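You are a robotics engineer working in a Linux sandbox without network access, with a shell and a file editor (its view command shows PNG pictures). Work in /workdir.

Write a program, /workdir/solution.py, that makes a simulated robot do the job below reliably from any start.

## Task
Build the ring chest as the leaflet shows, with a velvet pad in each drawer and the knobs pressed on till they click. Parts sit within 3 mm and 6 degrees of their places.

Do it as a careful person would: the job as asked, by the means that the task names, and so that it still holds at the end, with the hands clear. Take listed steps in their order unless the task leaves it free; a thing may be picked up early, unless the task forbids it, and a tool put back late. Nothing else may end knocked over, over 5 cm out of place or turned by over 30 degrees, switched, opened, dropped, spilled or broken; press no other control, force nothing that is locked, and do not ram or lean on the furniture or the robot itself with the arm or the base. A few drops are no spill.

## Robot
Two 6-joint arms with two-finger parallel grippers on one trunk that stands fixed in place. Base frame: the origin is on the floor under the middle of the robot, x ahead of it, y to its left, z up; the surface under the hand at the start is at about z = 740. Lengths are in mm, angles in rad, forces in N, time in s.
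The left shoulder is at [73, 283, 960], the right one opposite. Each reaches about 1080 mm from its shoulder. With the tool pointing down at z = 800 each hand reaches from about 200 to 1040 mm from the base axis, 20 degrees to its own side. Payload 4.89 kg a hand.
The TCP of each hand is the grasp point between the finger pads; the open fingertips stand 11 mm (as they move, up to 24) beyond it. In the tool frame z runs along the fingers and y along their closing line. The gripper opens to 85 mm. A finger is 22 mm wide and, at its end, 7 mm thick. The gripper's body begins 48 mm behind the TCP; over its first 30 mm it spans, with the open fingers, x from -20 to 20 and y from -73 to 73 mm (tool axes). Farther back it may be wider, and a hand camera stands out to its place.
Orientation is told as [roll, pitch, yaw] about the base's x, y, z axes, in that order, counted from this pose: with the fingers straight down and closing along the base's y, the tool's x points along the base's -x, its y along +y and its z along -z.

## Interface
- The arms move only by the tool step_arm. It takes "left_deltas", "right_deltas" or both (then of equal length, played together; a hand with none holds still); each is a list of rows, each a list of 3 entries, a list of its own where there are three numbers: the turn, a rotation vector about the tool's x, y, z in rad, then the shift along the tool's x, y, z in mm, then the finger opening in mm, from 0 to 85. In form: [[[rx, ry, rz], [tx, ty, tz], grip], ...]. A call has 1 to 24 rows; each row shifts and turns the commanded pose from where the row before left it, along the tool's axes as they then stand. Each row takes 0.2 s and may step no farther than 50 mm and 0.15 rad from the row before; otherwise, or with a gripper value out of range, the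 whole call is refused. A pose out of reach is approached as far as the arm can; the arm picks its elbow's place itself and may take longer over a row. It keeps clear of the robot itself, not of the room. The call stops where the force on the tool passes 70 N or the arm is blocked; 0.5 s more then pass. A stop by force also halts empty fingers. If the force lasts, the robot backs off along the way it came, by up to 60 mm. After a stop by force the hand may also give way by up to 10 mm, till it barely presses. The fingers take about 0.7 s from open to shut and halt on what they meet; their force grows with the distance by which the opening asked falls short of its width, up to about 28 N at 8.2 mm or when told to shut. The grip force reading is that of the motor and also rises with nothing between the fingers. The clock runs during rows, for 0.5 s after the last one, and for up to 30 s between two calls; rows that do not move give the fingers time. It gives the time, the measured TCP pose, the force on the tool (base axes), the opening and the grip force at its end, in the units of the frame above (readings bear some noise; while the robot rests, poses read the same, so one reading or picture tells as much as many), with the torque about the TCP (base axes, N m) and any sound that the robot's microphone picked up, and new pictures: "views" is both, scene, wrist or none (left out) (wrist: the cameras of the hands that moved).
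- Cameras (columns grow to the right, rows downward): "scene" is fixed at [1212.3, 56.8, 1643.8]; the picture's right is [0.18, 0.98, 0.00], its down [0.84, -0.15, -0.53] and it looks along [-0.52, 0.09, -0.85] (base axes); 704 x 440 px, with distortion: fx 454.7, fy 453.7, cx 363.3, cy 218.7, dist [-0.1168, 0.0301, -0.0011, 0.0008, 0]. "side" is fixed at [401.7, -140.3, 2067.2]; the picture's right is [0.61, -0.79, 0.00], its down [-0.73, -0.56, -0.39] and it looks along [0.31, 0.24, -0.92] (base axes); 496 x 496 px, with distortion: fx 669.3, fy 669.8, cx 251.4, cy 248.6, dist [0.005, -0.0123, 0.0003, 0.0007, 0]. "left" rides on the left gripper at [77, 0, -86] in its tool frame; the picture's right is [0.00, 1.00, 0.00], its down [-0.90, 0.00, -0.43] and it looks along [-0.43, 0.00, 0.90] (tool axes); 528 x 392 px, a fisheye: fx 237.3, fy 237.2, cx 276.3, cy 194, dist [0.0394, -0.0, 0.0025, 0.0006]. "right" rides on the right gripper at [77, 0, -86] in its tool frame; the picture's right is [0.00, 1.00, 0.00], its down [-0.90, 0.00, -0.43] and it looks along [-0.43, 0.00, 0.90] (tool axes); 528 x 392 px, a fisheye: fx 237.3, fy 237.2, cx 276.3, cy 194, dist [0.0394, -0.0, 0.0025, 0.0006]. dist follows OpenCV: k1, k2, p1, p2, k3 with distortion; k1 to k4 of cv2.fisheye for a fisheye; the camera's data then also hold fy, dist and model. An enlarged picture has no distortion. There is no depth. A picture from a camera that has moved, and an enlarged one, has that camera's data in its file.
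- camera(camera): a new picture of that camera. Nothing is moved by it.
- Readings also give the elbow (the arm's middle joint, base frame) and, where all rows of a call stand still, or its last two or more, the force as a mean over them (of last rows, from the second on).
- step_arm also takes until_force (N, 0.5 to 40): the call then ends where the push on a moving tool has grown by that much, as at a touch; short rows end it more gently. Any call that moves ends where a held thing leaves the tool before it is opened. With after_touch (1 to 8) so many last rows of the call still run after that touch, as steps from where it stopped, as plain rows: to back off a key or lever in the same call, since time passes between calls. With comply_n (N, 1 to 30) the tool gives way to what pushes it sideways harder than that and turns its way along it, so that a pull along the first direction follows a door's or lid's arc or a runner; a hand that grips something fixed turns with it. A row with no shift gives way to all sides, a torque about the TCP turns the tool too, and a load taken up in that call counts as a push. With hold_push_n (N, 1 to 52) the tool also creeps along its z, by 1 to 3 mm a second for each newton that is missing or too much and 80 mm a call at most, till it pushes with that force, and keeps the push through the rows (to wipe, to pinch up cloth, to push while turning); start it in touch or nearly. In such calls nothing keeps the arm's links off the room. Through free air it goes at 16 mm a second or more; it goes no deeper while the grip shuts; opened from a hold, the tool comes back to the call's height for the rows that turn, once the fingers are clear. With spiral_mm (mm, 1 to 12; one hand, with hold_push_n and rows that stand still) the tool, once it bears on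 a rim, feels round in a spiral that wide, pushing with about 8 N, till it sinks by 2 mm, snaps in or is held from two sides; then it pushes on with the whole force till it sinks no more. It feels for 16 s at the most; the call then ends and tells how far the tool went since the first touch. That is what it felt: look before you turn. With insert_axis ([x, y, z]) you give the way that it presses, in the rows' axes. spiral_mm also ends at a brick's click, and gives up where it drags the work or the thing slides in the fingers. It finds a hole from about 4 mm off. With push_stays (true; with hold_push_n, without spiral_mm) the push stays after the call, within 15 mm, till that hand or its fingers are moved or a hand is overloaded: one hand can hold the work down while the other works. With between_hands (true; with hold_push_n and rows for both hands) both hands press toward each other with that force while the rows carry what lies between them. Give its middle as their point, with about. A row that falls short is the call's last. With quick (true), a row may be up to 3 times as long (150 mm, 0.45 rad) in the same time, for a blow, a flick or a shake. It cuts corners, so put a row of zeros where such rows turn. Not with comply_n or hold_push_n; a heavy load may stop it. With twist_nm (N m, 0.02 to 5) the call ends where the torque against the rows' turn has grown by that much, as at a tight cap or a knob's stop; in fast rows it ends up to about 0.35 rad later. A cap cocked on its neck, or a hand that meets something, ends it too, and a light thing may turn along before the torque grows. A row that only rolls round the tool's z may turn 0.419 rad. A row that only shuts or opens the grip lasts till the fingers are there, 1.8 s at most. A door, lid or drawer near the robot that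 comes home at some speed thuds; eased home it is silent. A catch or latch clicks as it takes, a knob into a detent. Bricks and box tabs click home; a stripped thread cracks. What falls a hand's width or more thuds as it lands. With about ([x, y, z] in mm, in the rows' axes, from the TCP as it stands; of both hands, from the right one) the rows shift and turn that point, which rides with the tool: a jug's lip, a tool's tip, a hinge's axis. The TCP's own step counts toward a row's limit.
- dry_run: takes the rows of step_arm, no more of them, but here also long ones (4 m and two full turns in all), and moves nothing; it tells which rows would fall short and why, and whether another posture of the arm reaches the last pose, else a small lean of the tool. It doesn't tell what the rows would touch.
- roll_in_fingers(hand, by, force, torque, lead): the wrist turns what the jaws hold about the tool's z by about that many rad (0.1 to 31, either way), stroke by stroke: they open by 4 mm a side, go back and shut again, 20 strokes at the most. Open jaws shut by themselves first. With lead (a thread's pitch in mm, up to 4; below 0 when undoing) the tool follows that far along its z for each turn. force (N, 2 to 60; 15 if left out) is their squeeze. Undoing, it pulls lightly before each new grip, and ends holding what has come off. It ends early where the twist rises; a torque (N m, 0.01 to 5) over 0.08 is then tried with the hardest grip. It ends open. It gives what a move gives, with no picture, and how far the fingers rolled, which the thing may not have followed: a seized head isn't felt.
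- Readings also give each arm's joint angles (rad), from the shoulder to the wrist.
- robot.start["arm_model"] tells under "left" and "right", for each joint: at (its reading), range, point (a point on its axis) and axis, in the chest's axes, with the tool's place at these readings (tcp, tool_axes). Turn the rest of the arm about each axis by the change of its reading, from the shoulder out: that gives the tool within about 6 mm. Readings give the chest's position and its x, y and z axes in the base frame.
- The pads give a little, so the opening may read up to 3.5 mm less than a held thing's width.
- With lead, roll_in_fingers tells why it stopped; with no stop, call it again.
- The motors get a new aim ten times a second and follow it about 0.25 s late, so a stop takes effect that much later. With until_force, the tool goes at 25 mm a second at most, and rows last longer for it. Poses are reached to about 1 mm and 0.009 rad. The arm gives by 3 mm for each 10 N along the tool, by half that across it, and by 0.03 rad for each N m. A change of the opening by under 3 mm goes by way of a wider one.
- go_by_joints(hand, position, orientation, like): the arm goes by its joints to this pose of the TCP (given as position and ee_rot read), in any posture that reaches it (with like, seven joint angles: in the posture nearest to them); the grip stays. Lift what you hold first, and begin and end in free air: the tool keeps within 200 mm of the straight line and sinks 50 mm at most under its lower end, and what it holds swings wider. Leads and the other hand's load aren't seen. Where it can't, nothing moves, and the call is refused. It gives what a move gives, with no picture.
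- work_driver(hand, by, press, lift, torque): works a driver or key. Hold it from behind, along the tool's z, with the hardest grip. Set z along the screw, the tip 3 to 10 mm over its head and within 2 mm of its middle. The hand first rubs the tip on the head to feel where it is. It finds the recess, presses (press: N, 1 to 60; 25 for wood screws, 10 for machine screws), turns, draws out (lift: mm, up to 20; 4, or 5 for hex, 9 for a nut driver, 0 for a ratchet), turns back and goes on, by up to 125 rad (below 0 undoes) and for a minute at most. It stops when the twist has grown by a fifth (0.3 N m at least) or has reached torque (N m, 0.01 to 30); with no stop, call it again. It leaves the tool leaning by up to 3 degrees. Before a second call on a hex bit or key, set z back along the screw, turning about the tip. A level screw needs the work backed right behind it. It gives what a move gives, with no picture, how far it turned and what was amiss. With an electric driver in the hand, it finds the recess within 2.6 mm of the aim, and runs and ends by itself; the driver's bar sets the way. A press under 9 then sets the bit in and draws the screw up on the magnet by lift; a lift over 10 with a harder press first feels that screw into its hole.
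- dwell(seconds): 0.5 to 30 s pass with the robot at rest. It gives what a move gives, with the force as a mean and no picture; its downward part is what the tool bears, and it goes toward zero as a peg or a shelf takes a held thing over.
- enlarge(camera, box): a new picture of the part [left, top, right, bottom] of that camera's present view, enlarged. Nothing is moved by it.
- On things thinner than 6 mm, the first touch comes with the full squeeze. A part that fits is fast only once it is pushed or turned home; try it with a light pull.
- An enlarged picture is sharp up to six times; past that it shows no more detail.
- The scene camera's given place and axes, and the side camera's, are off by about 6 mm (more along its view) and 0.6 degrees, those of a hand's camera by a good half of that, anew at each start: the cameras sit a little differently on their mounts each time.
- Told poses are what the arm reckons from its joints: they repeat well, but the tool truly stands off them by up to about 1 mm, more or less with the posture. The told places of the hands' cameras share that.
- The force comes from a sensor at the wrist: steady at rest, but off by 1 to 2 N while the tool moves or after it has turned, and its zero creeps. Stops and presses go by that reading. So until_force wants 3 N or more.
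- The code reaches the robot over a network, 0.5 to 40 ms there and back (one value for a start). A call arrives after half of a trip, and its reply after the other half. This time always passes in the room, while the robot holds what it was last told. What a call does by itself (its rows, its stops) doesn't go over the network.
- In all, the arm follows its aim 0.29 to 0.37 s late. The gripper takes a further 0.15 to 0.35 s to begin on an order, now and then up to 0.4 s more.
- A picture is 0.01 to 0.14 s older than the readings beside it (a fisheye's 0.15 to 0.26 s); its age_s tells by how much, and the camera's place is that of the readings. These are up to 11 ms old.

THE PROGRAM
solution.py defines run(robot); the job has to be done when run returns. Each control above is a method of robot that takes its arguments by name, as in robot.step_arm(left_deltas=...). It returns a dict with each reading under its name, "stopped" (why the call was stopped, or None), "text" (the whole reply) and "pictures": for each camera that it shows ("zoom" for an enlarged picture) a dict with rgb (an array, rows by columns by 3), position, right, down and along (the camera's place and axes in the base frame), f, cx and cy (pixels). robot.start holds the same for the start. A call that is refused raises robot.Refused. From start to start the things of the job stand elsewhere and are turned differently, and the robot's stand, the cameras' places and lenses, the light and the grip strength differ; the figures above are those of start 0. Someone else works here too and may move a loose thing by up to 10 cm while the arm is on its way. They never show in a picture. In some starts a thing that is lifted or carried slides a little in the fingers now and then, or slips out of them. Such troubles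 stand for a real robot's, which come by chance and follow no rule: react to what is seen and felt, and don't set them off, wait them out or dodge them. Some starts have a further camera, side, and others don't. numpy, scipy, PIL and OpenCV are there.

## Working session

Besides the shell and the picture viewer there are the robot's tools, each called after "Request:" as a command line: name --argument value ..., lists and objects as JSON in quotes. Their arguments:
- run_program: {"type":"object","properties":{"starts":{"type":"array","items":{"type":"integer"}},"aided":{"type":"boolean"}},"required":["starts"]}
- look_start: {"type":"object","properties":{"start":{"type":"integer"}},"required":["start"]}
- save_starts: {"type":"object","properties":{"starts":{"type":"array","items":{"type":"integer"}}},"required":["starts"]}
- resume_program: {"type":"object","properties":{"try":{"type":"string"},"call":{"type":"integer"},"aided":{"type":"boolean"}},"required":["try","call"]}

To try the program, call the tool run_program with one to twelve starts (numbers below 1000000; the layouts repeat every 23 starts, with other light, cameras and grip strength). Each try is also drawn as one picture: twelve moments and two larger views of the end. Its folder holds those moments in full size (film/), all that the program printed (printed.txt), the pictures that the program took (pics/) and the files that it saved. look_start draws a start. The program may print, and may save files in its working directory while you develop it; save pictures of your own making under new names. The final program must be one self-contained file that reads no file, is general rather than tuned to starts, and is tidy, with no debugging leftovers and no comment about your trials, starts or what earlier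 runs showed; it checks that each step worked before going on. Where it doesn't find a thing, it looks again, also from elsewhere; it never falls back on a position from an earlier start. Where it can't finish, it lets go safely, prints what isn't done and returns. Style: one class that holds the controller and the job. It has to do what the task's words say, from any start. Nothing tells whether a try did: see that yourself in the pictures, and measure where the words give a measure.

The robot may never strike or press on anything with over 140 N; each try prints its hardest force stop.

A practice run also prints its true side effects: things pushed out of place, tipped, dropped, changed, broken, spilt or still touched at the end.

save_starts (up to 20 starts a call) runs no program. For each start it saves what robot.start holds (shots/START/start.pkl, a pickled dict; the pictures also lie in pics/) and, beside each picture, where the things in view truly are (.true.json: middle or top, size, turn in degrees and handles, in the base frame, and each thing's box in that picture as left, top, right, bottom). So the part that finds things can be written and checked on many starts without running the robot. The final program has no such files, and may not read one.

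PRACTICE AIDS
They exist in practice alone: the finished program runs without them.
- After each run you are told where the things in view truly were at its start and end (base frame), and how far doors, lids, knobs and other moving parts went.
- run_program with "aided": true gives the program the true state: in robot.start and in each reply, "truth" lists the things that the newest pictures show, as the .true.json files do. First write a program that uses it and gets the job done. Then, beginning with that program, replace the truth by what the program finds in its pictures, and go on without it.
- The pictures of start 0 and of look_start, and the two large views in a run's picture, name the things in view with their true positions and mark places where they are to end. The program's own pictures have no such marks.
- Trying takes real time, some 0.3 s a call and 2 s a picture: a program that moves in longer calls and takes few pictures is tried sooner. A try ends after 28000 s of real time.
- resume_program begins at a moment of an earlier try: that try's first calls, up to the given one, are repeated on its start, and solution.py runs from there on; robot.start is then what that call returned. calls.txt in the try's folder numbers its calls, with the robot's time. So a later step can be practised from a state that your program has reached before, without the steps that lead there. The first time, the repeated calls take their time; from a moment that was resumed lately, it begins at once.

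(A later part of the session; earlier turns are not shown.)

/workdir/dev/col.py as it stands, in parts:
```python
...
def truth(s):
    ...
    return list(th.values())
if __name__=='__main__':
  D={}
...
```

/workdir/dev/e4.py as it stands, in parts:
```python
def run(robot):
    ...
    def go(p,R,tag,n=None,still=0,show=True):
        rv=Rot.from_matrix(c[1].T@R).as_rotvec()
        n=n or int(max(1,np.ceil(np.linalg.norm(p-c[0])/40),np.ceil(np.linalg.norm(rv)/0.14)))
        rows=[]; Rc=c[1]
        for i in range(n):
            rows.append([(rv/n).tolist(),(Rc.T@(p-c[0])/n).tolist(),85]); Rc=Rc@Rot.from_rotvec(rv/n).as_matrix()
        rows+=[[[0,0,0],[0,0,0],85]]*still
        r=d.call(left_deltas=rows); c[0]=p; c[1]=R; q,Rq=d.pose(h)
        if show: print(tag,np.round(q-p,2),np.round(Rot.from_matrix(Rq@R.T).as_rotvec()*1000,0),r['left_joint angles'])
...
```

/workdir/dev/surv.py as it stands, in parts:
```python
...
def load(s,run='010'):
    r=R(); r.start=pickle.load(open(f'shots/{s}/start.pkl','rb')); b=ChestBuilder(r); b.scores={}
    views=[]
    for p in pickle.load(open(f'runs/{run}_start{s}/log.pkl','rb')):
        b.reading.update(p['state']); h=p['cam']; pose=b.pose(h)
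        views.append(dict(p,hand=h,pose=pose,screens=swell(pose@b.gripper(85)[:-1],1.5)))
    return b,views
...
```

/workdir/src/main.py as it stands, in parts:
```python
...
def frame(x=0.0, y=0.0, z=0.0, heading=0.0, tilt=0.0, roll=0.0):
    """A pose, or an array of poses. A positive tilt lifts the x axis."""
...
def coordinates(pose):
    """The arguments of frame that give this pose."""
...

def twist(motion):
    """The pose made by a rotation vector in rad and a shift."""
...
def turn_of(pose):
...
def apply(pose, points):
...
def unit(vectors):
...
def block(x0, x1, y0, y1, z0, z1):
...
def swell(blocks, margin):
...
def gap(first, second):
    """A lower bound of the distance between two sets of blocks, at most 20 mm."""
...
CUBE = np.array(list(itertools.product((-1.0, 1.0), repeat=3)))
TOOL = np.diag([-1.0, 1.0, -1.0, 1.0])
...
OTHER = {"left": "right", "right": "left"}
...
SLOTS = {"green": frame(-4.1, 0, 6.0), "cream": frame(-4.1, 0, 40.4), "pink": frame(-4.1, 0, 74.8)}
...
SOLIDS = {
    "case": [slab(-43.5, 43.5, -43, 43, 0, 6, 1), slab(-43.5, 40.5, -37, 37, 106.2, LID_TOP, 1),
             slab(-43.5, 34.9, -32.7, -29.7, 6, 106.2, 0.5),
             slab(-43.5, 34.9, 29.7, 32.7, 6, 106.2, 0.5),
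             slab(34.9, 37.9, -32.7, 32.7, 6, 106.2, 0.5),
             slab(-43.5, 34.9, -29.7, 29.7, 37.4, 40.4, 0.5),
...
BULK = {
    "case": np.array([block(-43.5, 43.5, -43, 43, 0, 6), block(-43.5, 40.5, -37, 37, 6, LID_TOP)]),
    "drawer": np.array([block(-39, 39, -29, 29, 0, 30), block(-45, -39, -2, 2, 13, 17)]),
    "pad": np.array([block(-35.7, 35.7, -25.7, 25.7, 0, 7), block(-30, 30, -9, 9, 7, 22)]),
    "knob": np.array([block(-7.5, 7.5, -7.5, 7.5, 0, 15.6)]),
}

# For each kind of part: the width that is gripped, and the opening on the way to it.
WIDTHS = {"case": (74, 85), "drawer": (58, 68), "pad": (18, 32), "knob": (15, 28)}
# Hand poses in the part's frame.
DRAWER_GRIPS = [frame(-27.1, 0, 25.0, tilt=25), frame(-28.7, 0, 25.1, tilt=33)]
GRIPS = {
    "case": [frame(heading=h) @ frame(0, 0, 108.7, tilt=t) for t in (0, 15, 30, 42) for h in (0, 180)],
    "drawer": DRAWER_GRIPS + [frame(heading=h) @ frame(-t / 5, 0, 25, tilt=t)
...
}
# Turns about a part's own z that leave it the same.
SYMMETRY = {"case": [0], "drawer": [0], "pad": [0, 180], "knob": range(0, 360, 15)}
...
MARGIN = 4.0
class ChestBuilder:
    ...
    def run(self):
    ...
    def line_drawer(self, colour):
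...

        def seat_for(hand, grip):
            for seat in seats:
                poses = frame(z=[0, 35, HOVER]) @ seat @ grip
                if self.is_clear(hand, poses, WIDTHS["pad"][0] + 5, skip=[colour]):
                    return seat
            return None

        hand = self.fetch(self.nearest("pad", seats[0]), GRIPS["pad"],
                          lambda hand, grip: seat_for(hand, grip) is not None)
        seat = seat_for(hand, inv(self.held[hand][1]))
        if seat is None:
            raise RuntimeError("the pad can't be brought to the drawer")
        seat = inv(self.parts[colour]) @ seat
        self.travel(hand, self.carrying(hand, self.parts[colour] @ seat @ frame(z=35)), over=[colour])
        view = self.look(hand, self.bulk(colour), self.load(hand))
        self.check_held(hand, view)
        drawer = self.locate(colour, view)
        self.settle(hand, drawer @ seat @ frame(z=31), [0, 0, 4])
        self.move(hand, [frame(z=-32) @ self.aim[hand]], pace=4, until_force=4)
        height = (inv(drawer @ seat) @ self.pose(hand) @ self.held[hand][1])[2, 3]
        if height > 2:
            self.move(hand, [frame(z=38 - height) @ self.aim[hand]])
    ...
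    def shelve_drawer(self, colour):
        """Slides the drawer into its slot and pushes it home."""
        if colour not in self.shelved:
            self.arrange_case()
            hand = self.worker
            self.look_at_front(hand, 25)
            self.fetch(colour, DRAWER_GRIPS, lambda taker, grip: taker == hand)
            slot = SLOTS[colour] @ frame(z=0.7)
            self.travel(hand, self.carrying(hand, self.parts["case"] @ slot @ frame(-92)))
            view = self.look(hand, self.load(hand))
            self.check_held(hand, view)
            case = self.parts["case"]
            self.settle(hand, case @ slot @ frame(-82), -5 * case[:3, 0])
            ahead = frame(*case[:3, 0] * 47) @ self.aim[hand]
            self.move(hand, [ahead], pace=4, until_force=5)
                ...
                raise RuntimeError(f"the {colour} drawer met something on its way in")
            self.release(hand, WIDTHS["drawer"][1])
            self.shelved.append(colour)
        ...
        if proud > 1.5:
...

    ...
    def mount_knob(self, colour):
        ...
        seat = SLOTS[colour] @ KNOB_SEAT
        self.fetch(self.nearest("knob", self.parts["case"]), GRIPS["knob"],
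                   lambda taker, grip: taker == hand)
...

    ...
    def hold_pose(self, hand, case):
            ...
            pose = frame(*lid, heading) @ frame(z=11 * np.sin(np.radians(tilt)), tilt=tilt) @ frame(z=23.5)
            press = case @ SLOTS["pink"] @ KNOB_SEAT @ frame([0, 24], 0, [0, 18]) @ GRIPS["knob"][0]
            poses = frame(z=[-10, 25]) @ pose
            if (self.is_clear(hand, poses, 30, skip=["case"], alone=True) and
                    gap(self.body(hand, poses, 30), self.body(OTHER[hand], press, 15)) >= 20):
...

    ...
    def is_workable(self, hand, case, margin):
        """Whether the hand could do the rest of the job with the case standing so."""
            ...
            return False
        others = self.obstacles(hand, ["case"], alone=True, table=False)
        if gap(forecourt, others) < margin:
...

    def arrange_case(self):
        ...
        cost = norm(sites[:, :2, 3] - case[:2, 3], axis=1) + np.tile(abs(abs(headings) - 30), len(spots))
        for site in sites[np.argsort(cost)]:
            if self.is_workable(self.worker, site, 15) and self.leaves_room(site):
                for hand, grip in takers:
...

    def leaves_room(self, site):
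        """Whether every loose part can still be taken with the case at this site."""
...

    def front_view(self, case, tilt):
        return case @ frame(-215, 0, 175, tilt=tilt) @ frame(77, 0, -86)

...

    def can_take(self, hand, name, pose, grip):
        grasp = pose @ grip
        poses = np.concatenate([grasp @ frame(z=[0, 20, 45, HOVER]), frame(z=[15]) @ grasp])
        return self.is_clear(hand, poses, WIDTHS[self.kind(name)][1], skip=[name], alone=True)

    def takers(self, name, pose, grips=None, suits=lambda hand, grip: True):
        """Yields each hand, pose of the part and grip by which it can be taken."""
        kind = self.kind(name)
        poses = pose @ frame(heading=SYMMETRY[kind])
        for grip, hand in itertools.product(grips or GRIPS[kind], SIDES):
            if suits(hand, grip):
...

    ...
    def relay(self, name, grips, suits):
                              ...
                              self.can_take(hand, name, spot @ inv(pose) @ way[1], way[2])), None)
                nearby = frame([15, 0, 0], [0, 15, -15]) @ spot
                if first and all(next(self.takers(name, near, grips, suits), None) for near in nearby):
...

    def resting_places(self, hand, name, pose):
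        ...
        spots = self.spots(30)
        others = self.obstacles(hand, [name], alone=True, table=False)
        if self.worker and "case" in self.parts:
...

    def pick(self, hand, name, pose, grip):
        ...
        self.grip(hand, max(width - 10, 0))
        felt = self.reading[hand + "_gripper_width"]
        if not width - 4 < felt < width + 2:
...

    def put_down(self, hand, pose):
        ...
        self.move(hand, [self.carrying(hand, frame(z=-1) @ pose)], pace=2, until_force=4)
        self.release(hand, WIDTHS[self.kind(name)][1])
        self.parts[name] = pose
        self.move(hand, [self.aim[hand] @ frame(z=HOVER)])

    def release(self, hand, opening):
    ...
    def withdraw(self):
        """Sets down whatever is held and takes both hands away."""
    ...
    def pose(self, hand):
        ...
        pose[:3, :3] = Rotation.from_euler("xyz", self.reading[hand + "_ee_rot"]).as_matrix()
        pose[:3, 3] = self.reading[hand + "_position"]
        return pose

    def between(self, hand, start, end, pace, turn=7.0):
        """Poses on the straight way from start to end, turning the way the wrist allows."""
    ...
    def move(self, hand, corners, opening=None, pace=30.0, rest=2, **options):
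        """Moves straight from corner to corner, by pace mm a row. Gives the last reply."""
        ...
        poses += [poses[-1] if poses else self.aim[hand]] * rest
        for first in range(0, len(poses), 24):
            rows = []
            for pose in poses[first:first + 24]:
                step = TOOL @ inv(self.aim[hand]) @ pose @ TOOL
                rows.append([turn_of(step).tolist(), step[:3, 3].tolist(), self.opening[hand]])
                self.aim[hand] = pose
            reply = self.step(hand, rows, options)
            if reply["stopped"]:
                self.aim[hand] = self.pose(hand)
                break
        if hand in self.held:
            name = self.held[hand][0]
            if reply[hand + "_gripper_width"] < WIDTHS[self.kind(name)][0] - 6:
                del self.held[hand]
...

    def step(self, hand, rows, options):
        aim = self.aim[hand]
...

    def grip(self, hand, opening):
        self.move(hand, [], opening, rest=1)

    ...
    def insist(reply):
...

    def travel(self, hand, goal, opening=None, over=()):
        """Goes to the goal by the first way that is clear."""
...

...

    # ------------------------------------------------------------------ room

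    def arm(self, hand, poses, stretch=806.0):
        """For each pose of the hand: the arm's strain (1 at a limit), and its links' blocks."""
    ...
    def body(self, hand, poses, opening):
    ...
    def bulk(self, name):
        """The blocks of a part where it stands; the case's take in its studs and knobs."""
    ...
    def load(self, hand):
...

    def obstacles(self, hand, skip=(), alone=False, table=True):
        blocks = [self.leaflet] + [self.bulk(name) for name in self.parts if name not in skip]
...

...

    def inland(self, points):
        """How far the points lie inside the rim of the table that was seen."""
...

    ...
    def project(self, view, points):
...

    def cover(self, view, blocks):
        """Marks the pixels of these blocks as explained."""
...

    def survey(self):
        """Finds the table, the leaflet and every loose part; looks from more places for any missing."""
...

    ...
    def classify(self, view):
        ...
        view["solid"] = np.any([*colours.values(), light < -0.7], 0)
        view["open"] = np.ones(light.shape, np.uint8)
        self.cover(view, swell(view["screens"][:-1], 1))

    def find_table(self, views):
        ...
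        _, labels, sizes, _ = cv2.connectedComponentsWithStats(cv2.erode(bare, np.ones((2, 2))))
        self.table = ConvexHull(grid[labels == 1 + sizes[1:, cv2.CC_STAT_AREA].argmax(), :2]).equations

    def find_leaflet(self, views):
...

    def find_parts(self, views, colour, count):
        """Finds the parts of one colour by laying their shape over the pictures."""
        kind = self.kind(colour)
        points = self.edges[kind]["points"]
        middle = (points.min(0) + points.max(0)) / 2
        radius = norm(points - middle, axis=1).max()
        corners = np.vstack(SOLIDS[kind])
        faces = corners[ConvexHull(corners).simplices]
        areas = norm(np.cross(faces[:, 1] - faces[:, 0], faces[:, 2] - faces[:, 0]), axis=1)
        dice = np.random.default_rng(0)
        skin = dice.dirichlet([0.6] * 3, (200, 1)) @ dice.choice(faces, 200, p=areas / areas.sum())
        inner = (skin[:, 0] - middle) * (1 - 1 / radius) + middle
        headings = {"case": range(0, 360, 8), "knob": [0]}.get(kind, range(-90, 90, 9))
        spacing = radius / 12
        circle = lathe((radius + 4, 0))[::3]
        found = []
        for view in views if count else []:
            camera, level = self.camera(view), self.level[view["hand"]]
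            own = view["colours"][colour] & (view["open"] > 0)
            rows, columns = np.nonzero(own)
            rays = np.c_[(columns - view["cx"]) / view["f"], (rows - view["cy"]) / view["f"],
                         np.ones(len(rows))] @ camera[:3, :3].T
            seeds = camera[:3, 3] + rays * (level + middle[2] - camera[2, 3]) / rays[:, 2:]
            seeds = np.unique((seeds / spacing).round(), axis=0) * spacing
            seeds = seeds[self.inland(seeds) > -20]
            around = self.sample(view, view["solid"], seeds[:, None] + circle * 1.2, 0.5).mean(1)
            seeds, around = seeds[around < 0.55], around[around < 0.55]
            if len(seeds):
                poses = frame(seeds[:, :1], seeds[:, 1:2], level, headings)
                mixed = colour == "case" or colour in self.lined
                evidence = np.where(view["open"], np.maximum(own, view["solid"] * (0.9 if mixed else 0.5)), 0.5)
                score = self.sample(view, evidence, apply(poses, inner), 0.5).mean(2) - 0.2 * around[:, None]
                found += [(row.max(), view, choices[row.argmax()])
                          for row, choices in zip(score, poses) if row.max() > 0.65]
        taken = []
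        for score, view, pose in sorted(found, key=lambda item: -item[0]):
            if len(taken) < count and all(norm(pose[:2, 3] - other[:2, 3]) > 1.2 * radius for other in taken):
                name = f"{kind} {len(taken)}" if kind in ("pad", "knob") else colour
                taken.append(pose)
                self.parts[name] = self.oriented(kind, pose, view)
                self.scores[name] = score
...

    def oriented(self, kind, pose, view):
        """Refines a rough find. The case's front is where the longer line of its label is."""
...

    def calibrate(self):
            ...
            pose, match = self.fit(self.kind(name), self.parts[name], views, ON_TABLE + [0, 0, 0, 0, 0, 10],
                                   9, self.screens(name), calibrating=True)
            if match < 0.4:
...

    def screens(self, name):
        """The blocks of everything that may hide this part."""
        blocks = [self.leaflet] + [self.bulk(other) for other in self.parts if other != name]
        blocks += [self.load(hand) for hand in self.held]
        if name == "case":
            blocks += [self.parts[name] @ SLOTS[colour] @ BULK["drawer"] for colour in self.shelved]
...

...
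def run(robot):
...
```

View /workdir/v/a.png

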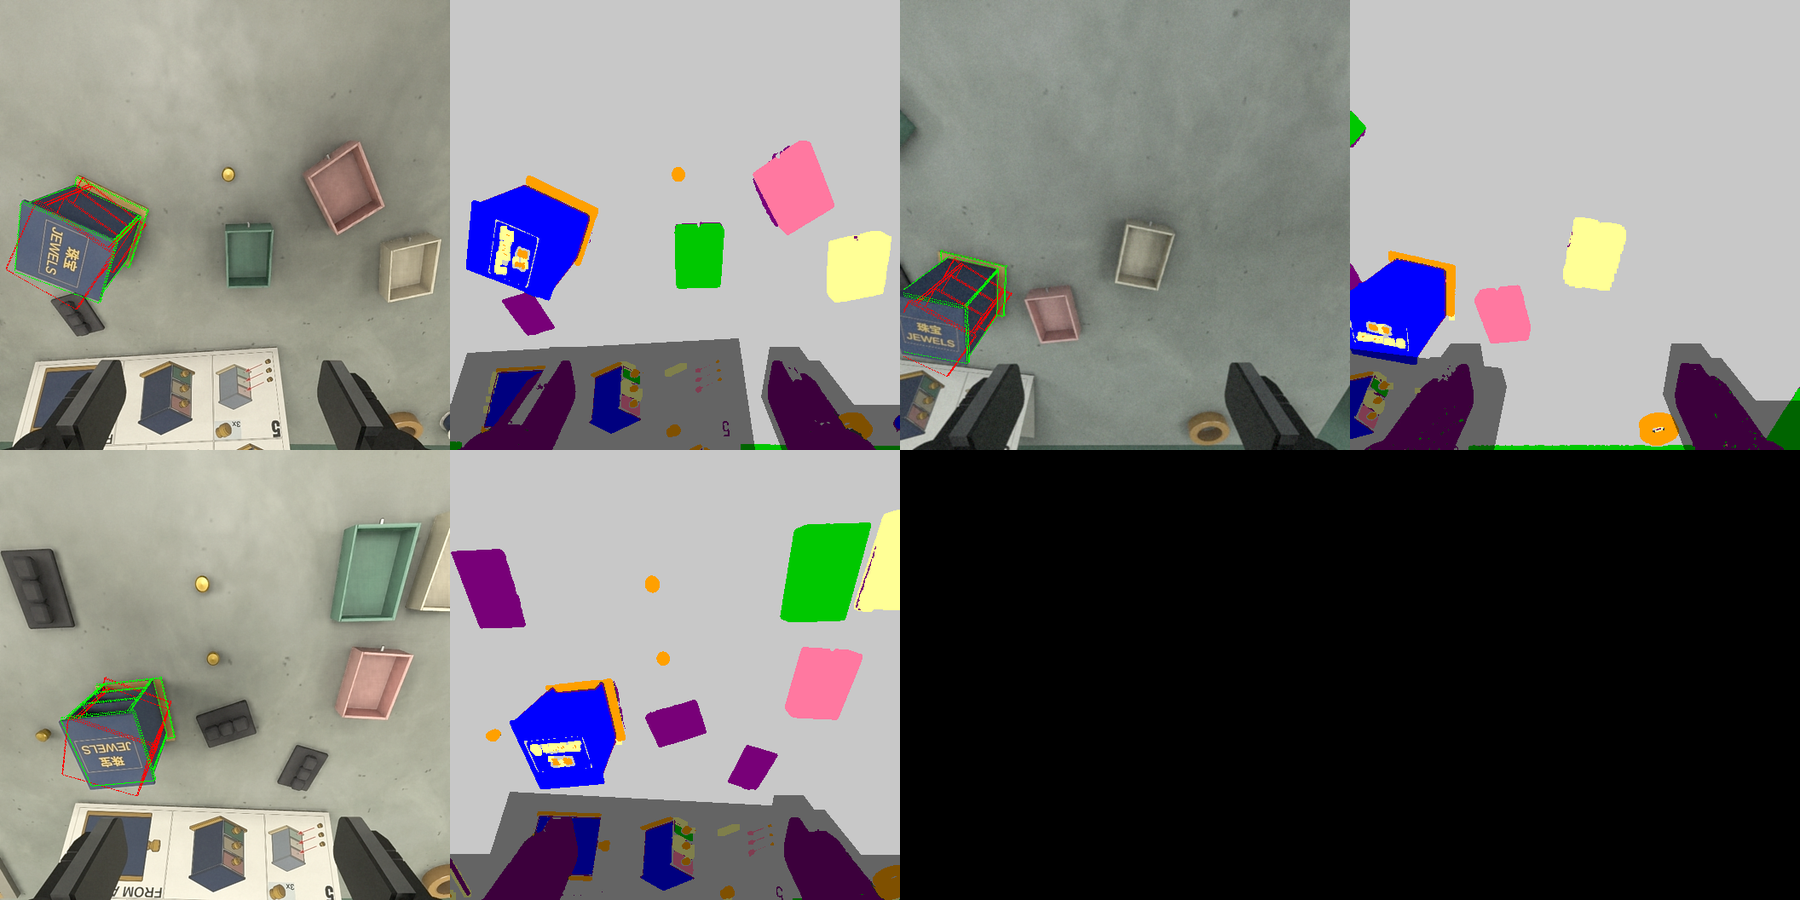

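```bash
cd /workdir; python3 - <<'E'
s=open('src/main.py').read()
a=s.index('    def find_parts(self'); b=s.index('    def oriented(')
s=s[:a]+'''    def find_parts(self, views, colour, count):
        """Finds the parts of one colour, the plainest first."""
        kind = self.kind(colour)
        headings = {"case": range(0, 180, 6), "knob": [0]}.get(kind, range(-90, 90, 6))
        for number in range(count):
            finds = [(*find, view) for view in views
                     for find in self.silhouettes(view, colour, frame(heading=headings))]
            score, pose, view = max(finds, key=lambda find: find[0], default=(0, None, None))
            if score < 0.45:
                return
            name = f"{kind} {number}" if kind in ("pad", "knob") else colour
            self.parts[name] = self.oriented(kind, pose, view)
            self.scores[name] = score
            for view in views:
                self.cover(view, swell(self.bulk(name), 8 if kind == "knob" else 4))

    def silhouettes(self, view, colour, rests):
        """Yields, for each patch of the colour, the best score and pose of the part's silhouette.

        The rests are the poses to try, for a part at the origin.
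        """
        solids = SOLIDS[self.kind(colour)]
        middle = np.vstack(solids).mean(0)
        own = view["colours"][colour] & (view["open"] > 0)
        mixed = colour == "case" or colour in self.lined
        evidence = np.where(own | (view["solid"] & mixed), 1, view["solid"] - 1.0) * view["open"]
        evidence, own = np.pad(np.float32(evidence), 300), np.pad(np.uint8(own), 300)
        _, _, patches, centres = cv2.connectedComponentsWithStats(own)
        for (left, top, width, height, area), centre in zip(patches[1:], centres[1:]):
            best = 0, None
            for rest in rests:
                place = self.ground(view, centre - 300, apply(rest, middle[None])[0, 2])
                pose = frame(*(place - apply(rest, middle[None])[0])) @ rest
                outlines = [self.project(view, apply(pose, corners)) + 300 for corners in solids]
                corner = np.vstack(outlines).min(0).astype(int) - 5
                size = np.vstack(outlines).max(0).astype(int) + 6 - corner
                if size.max() > 500 or not 0.1 < area / (size - 10).prod() < 3:
                    break
                shape = np.zeros(size[::-1], np.float32)
                for outline in outlines:
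                    cv2.fillConvexPoly(shape, cv2.convexHull(np.int32((outline - corner) * 16)), 1, shift=4)
                low = np.maximum(np.minimum(corner, [left, top]) - size // 4, 0)
                high = np.maximum(corner + size, [left + width, top + height]) + size // 4
                fits = cv2.matchTemplate(evidence[low[1]:high[1], low[0]:high[0]], shape, cv2.TM_CCORR)
                _, total, _, at = cv2.minMaxLoc(fits)
                x, y = low + at
                rim = cv2.dilate(shape, np.ones((11, 11))) > cv2.dilate(shape, np.ones((5, 5)))
                score = total / shape.sum() - 0.6 * own[y:y + size[1], x:x + size[0]][rim].mean()
                if score > best[0]:
                    moved = self.ground(view, centre - 300 + low + at - corner, place[2] - self.level[view["hand"]])
                    best = score, frame(*(moved - place)) @ pose
            yield best

    def ground(self, view, pixel, height):
        """The point seen at this pixel, if it is so high over the table."""
        camera = self.camera(view)
        ray = camera[:3, :3] @ [pixel[0] - view["cx"], pixel[1] - view["cy"], view["f"]]
        return camera[:3, 3] + ray * (self.level[view["hand"]] + height - camera[2, 3]) / ray[2]

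'''+s[b:]
s=s.replace('''        view["open"] = np.ones(light.shape, np.uint8)
        self.cover(view, swell(view["screens"][:-1], 1))
''','')
s=s.replace('''        self.table = ConvexHull(grid[labels == 1 + sizes[1:, cv2.CC_STAT_AREA].argmax(), :2]).equations
''','''        cells = grid[labels == 1 + sizes[1:, cv2.CC_STAT_AREA].argmax()]
        hull = ConvexHull(cells[:, :2])
        self.table = hull.equations
        for view in views:
            view["open"] = np.zeros(view["light"].shape, np.uint8)
            rim = cells[hull.vertices] + [0, 0, self.level[view["hand"]]]
            self.paint(view, np.vstack([rim, rim + [0, 0, 10]]), 1)
            self.cover(view, view["screens"][:-1])
''')
a=s.index('    def cover(self'); b=s.index('    def survey(')
s=s[:a]+'''    def paint(self, view, corners, value):
        outline = self.project(view, corners).clip(-1e4, 1e4).round().astype(np.int32)
        cv2.fillConvexPoly(view["open"], cv2.convexHull(outline), value)

    def cover(self, view, blocks):
        """Marks the pixels of these blocks as explained."""
        for corners in apply(blocks, CUBE):
            self.paint(view, corners, 0)

'''+s[b:]
open('src/main.py','w').write(s)
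E
python3 dev/surv.py
```

```text
7 2.1s n=9 c:0.90,5,0 g:0.84,5,0 c:0.85,10,-0 p:1.00,8,0 p:0.85,1,1 p:0.81,3,-0 p:0.75,4,-0 k:0.69,9 k:0.68,5  [1019.1  138.   733.8] -1
12 2.0s n=10 c:0.82,2,1 g:0.96,5,0 c:0.87,7,0 p:0.95,5,0 p:0.90,2,-0 p:0.85,2,0 p:0.81,3,0 k:0.70,2 k:0.67,2 k:0.65,2  [1046.7  182.   733.8] 0
13 2.0s n=10 c:0.83,2,-1 g:0.98,2,-0 c:0.91,3,-0 p:0.99,2,-0 p:0.89,2,0 p:0.83,3,0 p:0.78,5,0 k:0.80,1 k:0.74,2 k:0.66,3  [1015.3   61.   733.8] 4
14 1.9s n=10 c:0.77,4,1 g:0.85,10,-0 c:0.93,10,-0 p:0.99,8,0 p:0.89,5,-0 p:0.88,3,1 p:0.84,5,-0 k:0.80,4 k:0.77,5 k:0.73,5  [1062.9  226.8  733.8] 5
15 2.2s n=10 c:0.89,3,-0 g:0.99,6,-0 c:0.89,5,0 p:0.99,1,-0 p:0.87,9,-1 p:0.87,8,-0 p:0.80,9,-1 k:0.73,5 k:0.70,6 k:0.62,4  [1032.9  -19.   733.8] 4
16 1.8s n=10 c:0.87,1,0 g:0.87,2,1 c:0.79,3,1 p:1.00,2,0 p:0.93,7,-1 p:0.85,1,0 p:0.85,8,-1 k:0.75,3 k:0.74,7 k:0.69,3  [1027.3   65.3  733.8] -10
17 1.8s n=10 c:0.86,6,1 g:0.94,4,-1 c:0.84,5,-0 p:1.00,6,-0 p:0.87,8,0 p:0.83,5,0 p:0.80,8,0 k:0.77,7 k:0.70,2 k:0.63,2  [1043.3   19.5  733.8] 1
18 1.8s n=10 c:0.85,4,0 g:0.86,2,0 c:0.80,4,-0 p:1.00,4,0 p:0.94,4,-1 p:0.84,3,-1 p:0.83,3,-0 k:0.75,2 k:0.64,7 k:0.62,4  [1019.1  138.   733.8] -1
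19 1.8s n=10 c:0.86,2,-1 g:0.99,4,-0 c:0.87,6,3 p:0.94,2,1 p:0.83,3,0 p:0.74,5,-0 p:0.70,8,-0 k:0.69,3 k:0.67,3 k:0.65,5  [1022.2  267.   733.8] 9
20 2.2s n=10 c:0.93,2,1 g:0.87,8,-0 c:0.88,7,0 p:0.94,5,0 p:0.98,4,-0 p:0.96,4,-1 p:0.83,5,0 k:0.84,2 k:0.84,2 k:0.76,3  [1022.6  -84.6  733.8] -4
21 2.0s n=10 c:0.86,5,1 g:0.99,4,-0 c:0.82,2,-1 p:0.98,3,-0 p:0.90,4,-0 p:0.90,4,-0 p:0.88,3,-0 k:0.73,5 k:0.64,7 k:0.58,4  [1059.6  154.4  733.8] 3
22 2.0s n=10 c:0.85,3,-1 g:0.90,12,0 c:0.95,7,-0 p:0.98,5,-0 p:0.95,0,-0 p:0.85,3,0 p:0.81,4,-1 k:0.66,4 k:0.64,4 k:0.61,7  [1037.3  153.8  733.8] -9
0 2.0s n=10 c:0.93,8,-6 g:0.99,6,1 c:0.85,10,-2 p:0.99,10,3 p:0.83,6,0 p:0.80,6,0 p:0.79,5,0 k:0.73,6 k:0.65,7 k:0.61,6  [1001.9  235.9  733.8] -6
1 1.9s n=10 c:0.89,3,-1 g:0.93,6,-0 c:0.96,5,-1 p:1.00,5,-2 p:0.90,4,-0 p:0.86,2,-0 p:0.85,3,-1 k:0.76,2 k:0.74,3 k:0.67,4  [1026.4  148.5  733.8] 11
2 2.0s n=10 c:0.74,0,-1 g:0.99,5,0 c:0.97,8,-0 p:0.99,8,-2 p:0.86,3,0 p:0.84,1,1 p:0.81,1,0 k:0.70,3 k:0.68,1 k:0.56,2  [1031.3  280.8  733.8] -8
3 1.7s n=10 c:0.84,5,0 g:0.94,8,-1 c:0.93,10,-0 p:0.99,7,0 p:0.87,2,0 p:0.83,4,0 p:0.76,6,0 k:0.66,1 k:0.64,5 k:0.49,5  [1034.6  259.6  733.8] -6
4 1.8s n=10 c:0.83,2,-0 g:0.97,10,-1 c:0.98,9,-0 p:0.98,6,-0 p:0.89,2,-0 p:0.86,3,-1 p:0.83,6,0 k:0.68,3 k:0.65,3 k:0.65,1  [976.6  91.2 733.8] 6
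5 1.9s n=10 c:0.88,4,-1 g:0.96,11,-1 c:0.88,5,-2 p:1.00,8,-1 p:0.79,4,-1 p:0.75,6,-1 p:0.69,5,-1 k:0.68,4 k:0.50,4 k:0.50,3  [1055.7  -34.   733.8] 0
6 2.9s n=10 c:0.88,7,-6 g:0.98,7,-1 c:0.96,7,0 p:0.99,6,0 p:0.76,3,1 p:0.72,2,1 p:0.71,4,1 k:0.55,5 k:0.54,6 k:0.53,6  [1091.8  172.3  733.8] -8
7 2.0s n=9 c:0.88,2,-0 g:0.92,7,0 c:0.98,10,-1 p:0.99,11,-1 p:0.81,4,-0 p:0.75,6,0 p:0.74,1,1 k:0.55,2 k:0.52,9  [1007.2  147.2  733.8] -1
8 1.9s n=10 c:0.83,3,0 g:0.96,10,0 c:0.95,7,1 p:0.99,5,0 p:0.90,2,0 p:0.83,4,0 p:0.80,2,0 k:0.69,4 k:0.57,2 k:0.56,3  [1033.   149.3  733.8] -4
9 2.0s n=10 c:0.88,2,1 g:0.92,3,1 c:0.98,6,-1 p:0.98,6,3 p:0.88,5,0 p:0.87,5,-0 p:0.77,5,0 k:0.67,6 k:0.59,5 k:0.57,2  [1053.4  117.8  733.8] 4
10 1.9s n=9 c:0.86,3,-0 g:0.97,2,2 c:0.93,6,-2 p:1.00,7,-0 p:0.91,4,-1 p:0.83,1,-0 p:0.73,1,-0 k:0.88,1 k:0.65,1  [1014.1   13.1  733.8] -2
11 1.9s n=10 c:0.89,4,-0 g:0.96,3,-0 c:0.94,1,-1 p:1.00,1,-1 p:0.79,3,0 p:0.77,5,-0 p:0.73,6,-0 k:0.63,3 k:0.60,4 k:0.58,4  [1004.7  254.   733.8] 0
```

```bash
cd /workdir; python3 - <<'E'
s=open('src/main.py').read()
a=s.index('        for first in range(0, len(poses), 24):'); b=s.index('        if hand in self.held:\n            name = self.held')
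s=s[:a]+'''        for first in range(0, len(poses), 24):
            chain = np.array([self.aim[hand]] + poses[first:first + 24]) @ TOOL
            rows = [[turn_of(step).tolist(), step[:3, 3].tolist(), self.opening[hand]]
                    for step in inv(chain[:-1]) @ chain[1:]]
            reply = self.robot.step_arm(**{hand + "_deltas": rows}, **options)
            self.reading.update(reply)
            self.aim[hand] = self.pose(hand) if reply["stopped"] else chain[-1] @ TOOL
            if reply["stopped"]:
                break
'''+s[b:]
a=s.index('    def step(self'); b=s.index('    def grip(self')
s=s[:a]+s[b:]
s=s.replace('''                for outline in outlines:
                    cv2.fillConvexPoly(shape, cv2.convexHull(np.int32((outline - corner) * 16)), 1, shift=4)
''','''                for outline in outlines:
                    outline = outline - 0.7 * unit(outline - centre) - corner
                    cv2.fillConvexPoly(shape, cv2.convexHull(np.int32(outline * 16)), 1, shift=4)
''')
open('src/main.py','w').write(s)
E
cat > dev/mock.py <<'E'
import sys,pickle,time; sys.path[:0]=['src','dev']
import main
from main import *
from col import truth
np.set_printoptions(precision=0,suppress=True,linewidth=160)
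class R:
    Refused=ZeroDivisionError
    def step_arm(s,until_force=None,**k):
        b=s.b; h='left' if 'left_deltas' in k else 'right'; M=b.aim[h]@TOOL; s.calls+=1
        for rv,t,g in k[h+'_deltas']:
            assert norm(rv)<=.15 and norm(t)<=50,(rv,t); M=M@twist(np.r_[rv,t]); s.rows+=1
        M=M@TOOL
        if h in b.held: g=max(g,WIDTHS[b.kind(b.held[h][0])][0])
        elif s.closing: g=s.closing
        return {h+'_position':M[:3,3],h+'_ee_rot':Rotation.from_matrix(M[:3,:3]).as_euler('xyz'),h+'_gripper_width':g,'stopped':'touch' if b.holding_case and until_force and h!=b.worker else None,'text':'click',h+'_force':[0,0,0]}
class M(ChestBuilder):
    def survey(s): pass
    def calibrate(s): pass
    def look(s,h,*a): return dict(hand=h)
    def locate(s,n,v,*a,**k): return s.parts[n]
    def check_held(s,*a): pass
    def check_lining(s,*a): pass
    def shelved_pose(s,c,case,v): return case@SLOTS[c]
    def pick(s,h,n,p,g):
        s.o+=f' {n[0]}{h[0].upper()}'; s.robot.closing=WIDTHS[s.kind(n)][0]; super().pick(h,n,p,g); s.robot.closing=0
    def put_down(s,h,p):
        s.o+=f'->{coordinates(p)[[0,1,3]]}'; super().put_down(h,p)
    def routes(s,h,a,b):
        for c,low in super().routes(h,a,b):
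            s.low=low; yield c,low
    def travel(s,h,*a,**k):
        super().travel(h,*a,**k)
        if h in s.held and not s.low: s.o+='^'
    def attempt(s,action,colour):
        try: action(colour); s.withdraw(); return True
        except RuntimeError as e: s.o+=f' !!{action.__name__} {colour}: {e}'; return False
def make(s,rng=None):
    r=R(); r.start=pickle.load(open(f'shots/{s}/start.pkl','rb')); b=M(r); r.b=b; r.calls=r.rows=r.closing=0; b.o=''
    b.table=ConvexHull([[613,-560],[613,690],[1090,690],[1090,-560]]).equations
    cols=list(np.random.default_rng(s).permutation(list(SLOTS))); cols=[str(c) for c in cols]; n=0
    for t in truth(s):
        p=frame(*t['centre'][:2],740,t['yaw']+90); k=t['name'].split()[-1]; n+=1
        if k=='case': b.parts['case']=p
        elif k=='drawer': b.parts[cols.pop()]=p@frame(3)
        else: b.parts[f'{k} {n}']=p
    X=[1000,1025,1032,1034,981,1055,1080,1019,1033,1053,1014,1005,1047,1015,1063,1033,1028,1043,1020,1022,1022,1060,1038][s]
    Y=[227,153,288,255,89,-30,171,141,153,118,12,260,180,66,220,-13,59,0,141,275,-77,150,157][s]
    A=[-5,11,-8,-6,7,0,-8,-1,-4,4,-2,0,0,4,5,4,-10,2,-1,9,-3,3,-9][s]
    b.leaflet=frame(X+9,Y,740,A)@frame(tilt=-30)@block(-5,150,-235,235,-10,330)[None]
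    return b
if __name__=='__main__':
  main.print=lambda *a:None
  for s in map(int,sys.argv[1:]) if sys.argv[1:] else range(23):
    b=make(s); t=time.time(); b.withdraw(); b.run(); print(s,f'{time.time()-t:.0f}s {b.robot.calls}c {b.robot.rows}r',b.o)
E
python3 dev/mock.py
```

```text
0 3s 114c 916r  pL^ cL->[780. 160. -30.] gL^ pL^ cL^ pR->[920. -60.  -0.] pL^ pL^ kR->[ 890.  120. -120.] !!mount_knob green: the knob 10 can't be taken
1 3s 152c 1333r  pL cL->[900.  40. -45.] gL pL^ cL pL^ pL kL kL^ kL^
2 6s 172c 1538r  pL cL->[720.   0. -75.]^ gL pL cL pR->[ 710. -240.  101.] pL^ pL kL kL^ kR->[ 920.  -90. -126.] kL^
3 2s 159c 1406r  pL cL->[780. 200. -30.] gL pR->[920. -60.   2.] pL^ cL pL^ pL kL kL^ kL^
4 6s 161c 1410r  pL^ cL->[840. 160. -30.] gL^ pL^ cL^ pR->[ 860. -180.  -46.] pL pL kL kL^ kL^
5 15s 14c 123r  pL !!shelve_drawer green: there is no place where both hands can work at the case
6 2s 162c 1431r  pL cL->[920.  40. -45.] gL pR->[ 890. -120.  -27.] pL^ cL pR pL kL kL^ kL^
7 2s 151c 1384r  pL^ cL->[860. 160. -75.] gL pL cL pL pL kL kL^ kL^
8 2s 141c 1271r  pL^ gL pL^ cL pL pL kL kL^ kL^
9 2s 151c 1331r  pL^ cL->[840. 140. -60.] gL pL cL pL^ pL kL kL^ kL^
10 5s 154c 1432r  pL gL pL cL pR->[ 710. -270.  -52.] pL^ pL kL kL^ kL^
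11 3s 168c 1507r  pL cR->[880.   0. -75.] gL pL^ cL pR->[ 860. -150.  166.] pL^ pL kL kL^ kL^
12 1s 163c 1470r  pL cL->[840. 200. -75.] gL pL cL pR->[ 710. -240.   82.] pL pL kL kL^ kL^
13 5s 176c 1595r  pR->[ 860. -150.  -28.] pL^ cL->[800.  40. -15.] gL^ pR->[ 860. -150.  -14.] pL^ cL^ pL pL^ kL kL^ kL^
14 4s 151c 1338r  pL^ cL->[920.  40. -45.]^ gL pL cL pL^ pL kL kL^ kL^
15 3s 176c 1577r  pL^ cL->[800.   0. -15.] gL^ pL cL pL pL kL kR->[ 830.  -90. -120.] kL^ kR->[ 980.  -30. -126.] kL^
16 3s 154c 1393r  pL cL->[820. 200. -45.] gL pL^ cL pR^ pL kL kL^ kL^
17 5s 165c 1503r  pR->[ 830. -180.  142.] pL^ cR->[860. -80. -45.] gL pL^ cL pL^ pL kL kL^ kL^
18 1s 173c 1498r  pL cL->[860. 120. -30.] gL pL cL pR->[ 860. -120.  -78.] pL pL kL kR->[ 890. -150. -126.] kL^ kL^
19 2s 153c 1356r  pL^ cL->[840. 160. -60.] gL pL^ cL pL^ pL kL kL^ kL^
20 3s 160c 1434r  pL cR->[ 840. -180.  -30.] gL^ pR^ cL^ pR^ pL^ kR->[ 770. -300. -130.] kL kL^ kL^
21 3s 162c 1405r  pL cL->[820.  60. -30.] gL pL^ cL pR->[ 860. -150.  -19.] pL^ pL kL kL^ kL^
22 2s 174c 1526r  pL cL->[860. 140. -60.] gL pL cL pR->[ 800. -180.   -8.] pL pL kL kL^ kR->[ 920. -120. -121.] kL^
```

```bash
cd /workdir; python3 - <<'E'
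s=open('src/main.py').read()
def rep(a,b,n=1):
    global s
    assert s.count(a)>=1,a
    s=s.replace(a,b)
def cut(a,b,new):
    global s
    i=s.index(a); j=s.index(b,i); s=s[:i]+new+s[j:]
rep('''# For each kind of part: the width that is gripped, and the opening on the way to it.
WIDTHS = {"case": (74, 85), "drawer": (58, 68), "pad": (18, 32), "knob": (15, 28)}
''','''# What the fingers close on, along a part's x and along its y.
WIDTHS = {"case": (84, 74), "drawer": (78, 58), "pad": (59.5, 18), "knob": (15, 15)}
''')
cut('GRIPS = {\n    "case"','# Turns about','''PAD_GRIPS = [frame(0, 0, 33), frame(-4.4, 0, 34.8, tilt=12), frame(-9.5, 0, 35.4, tilt=24),
             frame(4.4, 0, 34.8, tilt=-12)]
KNOB_GRIPS = [frame(11.3, 0, 26.4, tilt=-50)]
GRIPS = {
    "case": [frame(heading=h) @ frame(0, 0, 108.7, tilt=t) for t in (0, 15, 30, 42) for h in (0, 180)],
    "drawer": DRAWER_GRIPS + [frame(heading=h) @ frame(-t / 5, 0, 25, tilt=t)
                              for t in (0, 25) for h in (0, 180)],
    "pad": PAD_GRIPS + [frame(-14, 0, 35, tilt=38)] + [frame(heading=90) @ grip for grip in (
        frame(0, 0, 28), frame(-6, 0, 30.5, tilt=20), frame(-11, 0, 30.7, tilt=38))],
    "knob": KNOB_GRIPS,
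}
''')
rep('GRIPS["knob"][0]','KNOB_GRIPS[0]'); rep('GRIPS["knob"],','KNOB_GRIPS,'); rep('GRIPS["pad"],','PAD_GRIPS,')
rep('WIDTHS["pad"][0] + 5','23'); rep('self.release(hand, WIDTHS["drawer"][1])','self.release(hand, 68)')
rep(', over=[colour])',')')
rep('''    def can_take(self''','''    def width(self, name, grip):
        return WIDTHS[self.kind(name)][int(abs(grip[1, 1]) > 0.7)]

    def can_take(self''')
rep('poses, WIDTHS[self.kind(name)][1], skip','poses, self.width(name, grip) + 11, skip')
rep('''        kind = self.kind(name)
        width, opening = WIDTHS[kind]
''','''        width = self.width(name, grip)
        opening = width + 11
''')
rep('''        self.release(hand, WIDTHS[self.kind(name)][1])
        self.parts[name] = pose''','''        self.release(hand, self.width(*self.held[hand]) + 11)
        self.parts[name] = pose''')
rep('self.release(hand, WIDTHS[self.kind(name)][1])','self.release(hand, self.width(name, seat) + 11)')
rep('WIDTHS[self.kind(name)][0] - 6','self.width(*self.held[hand]) - 6')
rep('frame([15, 0, 0], [0, 15, -15]) @ spot','frame([0, 10, 0, 0], [0, 0, 10, -10]) @ spot')
cut('    def travel(self','    # ------------------------------------------------------------------ room','''    def travel(self, hand, goal, opening=None):
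        """Goes to the goal by the first way that is clear."""
        start = self.aim[hand]
        width = max(self.reading[hand + "_gripper_width"], opening or 0)
        for corners in self.routes(hand, start, goal):
            if all(self.is_clear(hand, self.between(hand, a, b, 12), width, travelling=True)
                   for a, b in zip([start] + corners, corners)):
                self.insist(self.move(hand, corners, opening, 20 if hand in self.held else 40, rest=3))
                if norm(self.pose(hand)[:3, 3] - goal[:3, 3]) > 5:
                    self.aim[hand] = self.pose(hand)
                    raise RuntimeError(f"the {hand} hand fell short of its goal")
                return
        raise RuntimeError(f"there is no clear way for the {hand} hand")

    def routes(self, hand, start, goal):
        """Yields ways as lists of corners, the best first.

        A load is carried low and as it stood, and is turned and raised near its goal.
        """
        def at(pose, place):
            return frame(*(place - pose[:2, 3])) @ pose

        if hand in self.held:
            spots = np.vstack([goal[:2, 3], start[:2, 3], self.spots(35)])
            cost = norm(spots - start[:2, 3], axis=1) + 2 * norm(spots - goal[:2, 3], axis=1)
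            for spot in spots[np.argsort(cost)[:120]]:
                yield [at(start, spot), at(goal, spot), goal]
        else:
            yield [goal]
        for rise, pull in itertools.product((20, 32, 60, 100, 150, 210, 280), (0, 70, 150)):
            height = min(start[2, 3], goal[2, 3]) + rise
            corners = []
            for pose in (start, goal):
                inward = unit(self.base[hand][:2] - pose[:2, 3])
                corners.append(frame(*pull * inward, max(height - pose[2, 3], 0)) @ pose)
            yield corners + [goal]

''')
cut('    def obstacles(self','    def inland(','''    def others(self, *skip):
        """The blocks of everything on the table but these parts."""
        return np.concatenate([self.leaflet] + [self.bulk(name) for name in self.parts if name not in skip])

    def is_clear(self, hand, poses, opening, skip=(), margin=MARGIN, stretch=806.0, travelling=False):
        """Whether the hand reaches these poses and touches nothing there.

        When travelling, its load and the other arm count too.
        """
        if self.arm(hand, poses, stretch)[0].max() >= 1:
            return False
        blocks = self.body(hand, poses, opening)
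        room = [self.others(*skip), block(0, 2000, -2000, 2000, 0, self.level[hand] - margin)[None]]
        if travelling:
            margin -= 1.5
            room.append(swell(self.body(OTHER[hand], self.aim[OTHER[hand]][None], 30), 10))
            if hand in self.held:
                name, seat = self.held[hand]
                blocks = np.concatenate([blocks, poses[:, None] @ seat @ BULK[self.kind(name)]], 1)
        return gap(blocks, np.concatenate(room)) >= margin

''')
rep('self.obstacles(hand, ["case"], alone=True, table=False)','self.others("case")')
rep('self.obstacles(hand, [name], alone=True, table=False)','self.others(name)')
rep(', alone=True','')
rep('''        blocks = [self.leaflet] + [self.bulk(other) for other in self.parts if other != name]
        blocks += [self.load(hand) for hand in self.held]
''','''        blocks = [self.others(name)] + [self.load(hand) for hand in self.held]
''')
cut('    def leaves_room','    def front_view','''    def within_reach(self, site):
        """How many loose parts can be taken with the case at this site, or with no case."""
        parts = self.parts
        self.parts = {name: pose for name, pose in parts.items() if name != "case"}
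        loose = list(self.parts.items())
        if site is not None:
            self.parts["case"] = site
        count = sum(any(self.takers(name, pose, DRAWER_GRIPS if name in SLOTS else None))
                    for name, pose in loose)
        self.parts = parts
        return count

''')
rep('''        for site in sites[np.argsort(cost)]:
            if self.is_workable(self.worker, site, 15) and self.leaves_room(site):''','''        most = self.within_reach(None)
        for site in sites[np.argsort(cost)]:
            if self.is_workable(self.worker, site, 15) and self.within_reach(site) == most:''')
open('src/main.py','w').write(s)
s=open('dev/mock.py').read()
rep("WIDTHS[b.kind(b.held[h][0])][0]","b.width(*b.held[h])"); rep("WIDTHS[s.kind(n)][0]","s.width(n,g)")
rep('''for c,low in super().routes(h,a,b):
            s.low=low; yield c,low''','''for c in super().routes(h,a,b):
            s.low=max(x[2,3] for x in c)-max(a[2,3],b[2,3]); yield c''')
rep("and not s.low: s.o+='^'","and s.low>1: s.o+=f'^{s.low:.0f}'")
open('dev/mock.py','w').write(s)
E
python3 dev/mock.py
```

```text
0 3s 172c 1478r  pL cL->[780. 160. -30.] gL^19 pL^30 cL pR->[920. -90. -45.] pL^70 pL kR->[830.  90. -90.] kL kL kL
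1 2s 151c 1346r  pL cL->[900.  40. -45.] gL pL cL pL pL kL kL kL
2 5s 174c 1552r  pL cL->[720.   0. -75.]^20 gL pL cL pR->[ 710. -240.  101.] pL^120 pL kL kL kR->[ 950.  -90. -126.] kL
3 2s 159c 1409r  pL cL->[780. 180. -30.] gL pR->[920. -60.   2.] pL^120 cL pL pL kL kL kL
4 6s 164c 1442r  pL cL->[800. 160. -30.] gL^31 pL cL pR->[ 860. -180.  -46.] pL pL kL kL kL
5 7s 195c 1732r  pL cL->[820. 100. -75.] gL pR->[920.  -0. -77.] pL^70 cL pR->[ 770. -270.  -28.] pL pL kR->[ 890. -150. -129.] kL kL^44 kR->[ 830. -240. -130.] kL
6 2s 126c 1086r  pL cL->[920.  40. -60.] gL pR->[ 890. -120.  -27.] pL^30 cL pR pL kL kL !!mount_knob cream: there is no clear way for the left hand
7 2s 156c 1409r  pL cL->[860. 140. -75.] gL pL cL pL pL kL kL kL
8 1s 141c 1288r  pL^120 gL pL cL pL pL kL kL kL
9 1s 152c 1339r  pL^2 cL->[900.  80. -45.] gL pL cL pL pL kL kL kL
10 4s 155c 1447r  pL gL pL cL pR->[ 710. -240.  -52.] pL pL kL kL kL
11 3s 168c 1499r  pL cR->[880.   0. -75.] gL pL cL pR->[ 860. -150.  121.] pL^30 pL kL kL kL
12 2s 163c 1470r  pL cL->[840. 200. -75.] gL pL cL pR->[ 710. -240.   82.] pL pL kL kL kL
13 4s 177c 1613r  pR->[ 860. -150.  -28.] pL^120 cL->[800.  40. -15.] gL^19 pR->[ 860. -180.  121.] pL^120 cL pL pL kL kL kL
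14 3s 151c 1352r  pL^2 cL->[920.  40. -45.]^20 gL pL cL pL pL kL kL kL
15 2s 177c 1582r  pL^2 cL->[800.   0. -15.] gL^31 pL cL pL pL kL kR->[ 830.  -90. -120.] kL kR->[ 980.  -30. -126.] kL
16 2s 156c 1436r  pL cL->[820. 200. -60.] gL pL^2 cL pR pL kL kL kL
17 5s 166c 1541r  pR->[ 830. -180.    7.] pL^120 cR->[860. -80. -45.] gL pL cL pL pL kL kL kL
18 1s 173c 1527r  pL cL->[860. 120. -30.] gL pL cL pR->[ 860. -120.  -78.] pL pL kL kR->[ 890. -150. -126.] kL kL
19 2s 153c 1373r  pL^120 cL->[860. 140. -60.] gL pL cL pL pL kL kL kL
20 2s 162c 1454r  pL cR->[ 840. -180.  -30.] gL^19 pR cL pR pL kR->[ 800. -270. -130.] kL kL kL
21 2s 161c 1424r  pL cL->[820.  60. -30.] gL pL^70 cL pR->[ 860. -180.  -19.] pL^120 pL kL kL kL
22 2s 175c 1548r  pL cL->[860. 140. -60.] gL pL cL pR->[ 800. -180.   82.] pL pL kL kL kR->[ 920. -120. -121.] kL
```

```bash
cd /workdir; df -h . | tail -1; ls runs/010_start7/pics | head; cat > dev/wrap.py <<'E'


import pickle, time, traceback, copy
np.set_printoptions(precision=2, suppress=True, linewidth=200)
class Spy:
    def __init__(s, r): s.r=r; s.start=r.start; s.Refused=r.Refused; s.n=0; s.t=0
    def __getattr__(s, k):
        f=getattr(s.r,k)
        def g(**a):
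            rep=f(**a); s.n+=1; s.t=rep.get('t',s.t)
            odd=[l for l in rep['text'].split('\n') if l and not l.startswith(('t:','left_','right_','chest','1.','picture')) and 'cx and cy' not in l]
            if rep['stopped'] or odd: print(f'   #{s.n} t={s.t}',k,'STOP' if rep['stopped'] else '',' | '.join(odd)[:400])
            return rep
        return g
class Dev(ChestBuilder):
    def __init__(s, r):
        s.scores={}; s.views=[]; s.fits=[]; s.quiet=False; super().__init__(Spy(r))
    def say(s,*a): print(f'#{s.robot.n} t={s.robot.t}',*a)
    def look(s,*a,**k):
        v=super().look(*a,**k); v['id']=len(s.views); s.views.append({**v,'rgb':cv2.imencode('.png',v['rgb'])[1]}); return v
    def interpret(s,views,wanted):
        s.quiet=True; super().interpret(views,wanted); s.quiet=False
        s.say('survey',[v['id'] for v in views],' '.join(f"{n}({c[0]:.0f},{c[1]:.0f},{c[3]:.0f})" for n,p in s.parts.items() for c in [coordinates(p)]),'min %.2f'%min(s.scores[n] for n in s.parts))
        s.fits.append(dict(survey=[v['id'] for v in views],wanted=wanted,parts=dict(s.parts),mount=dict(s.mount),level=dict(s.level),lined=list(s.lined),shelved=list(s.shelved),knobbed=list(s.knobbed)))
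    def fit(s,kind,pose,views,*a,**k):
        m=dict(s.mount); out=super().fit(kind,pose,views,*a,**k)
        if not s.quiet:
            d=inv(pose)@out[0]; s.say(f'  fit{len(s.fits)}',kind,[v['id'] for v in views],'match %.2f'%out[1],'d',d[:3,3],np.degrees(turn_of(d)))
            s.fits.append(dict(kind=kind,pose=pose,views=[v['id'] for v in views],a=a,k=k,out=out,mount0=m,mount=dict(s.mount),level=dict(s.level)))
            if k.get('calibrating'): h=views[0]['hand']; d=inv(m[h])@s.mount[h]; print('    mount',s.mount[h][:3,3],d[:3,3],np.degrees(turn_of(d)),'level',out[0][2,3])
        return out
    def attempt(s,action,colour):
        s.say('=====',action.__name__,colour,round(time.time()-s.t0)); return super().attempt(action,colour)
    def pick(s,h,n,p,g):
        s.say('pick',h,n,coordinates(p@g)); super().pick(h,n,p,g); print('    width',s.reading[h+'_gripper_width'])
    def put_down(s,h,p,*a,**k): s.say('put',h,coordinates(p)); return super().put_down(h,p,*a,**k)
    def settle(s,h,goal,back,*a,**k):
        n=s.robot.n; super().settle(h,goal,back,*a,**k); e=inv(goal)@s.pose(h)@s.held[h][1]; s.say('  settled',s.robot.n-n,e[:3,3],np.degrees(turn_of(e)))
def run(robot):
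    d=Dev(robot); d.t0=time.time()
    try: d.run()
    except Exception: print(traceback.format_exc())
    pickle.dump(dict(views=d.views,fits=d.fits),open('log.pkl','wb'))
    print('END',d.lined,d.shelved,d.knobbed,round(time.time()-d.t0))
E
cat > dev/mk.sh <<'E'
cat /workdir/src/main.py /workdir/dev/wrap.py $1 > /workdir/solution.py
E
sh dev/mk.sh
```

```text
/dev/vda        252G  1.8G   80G   3% /
000_left.json
000_left.png
000_right.json
000_right.png
000_scene.json
000_scene.png
000_side.json
000_side.png
002_zoom.json
002_zoom.png
```

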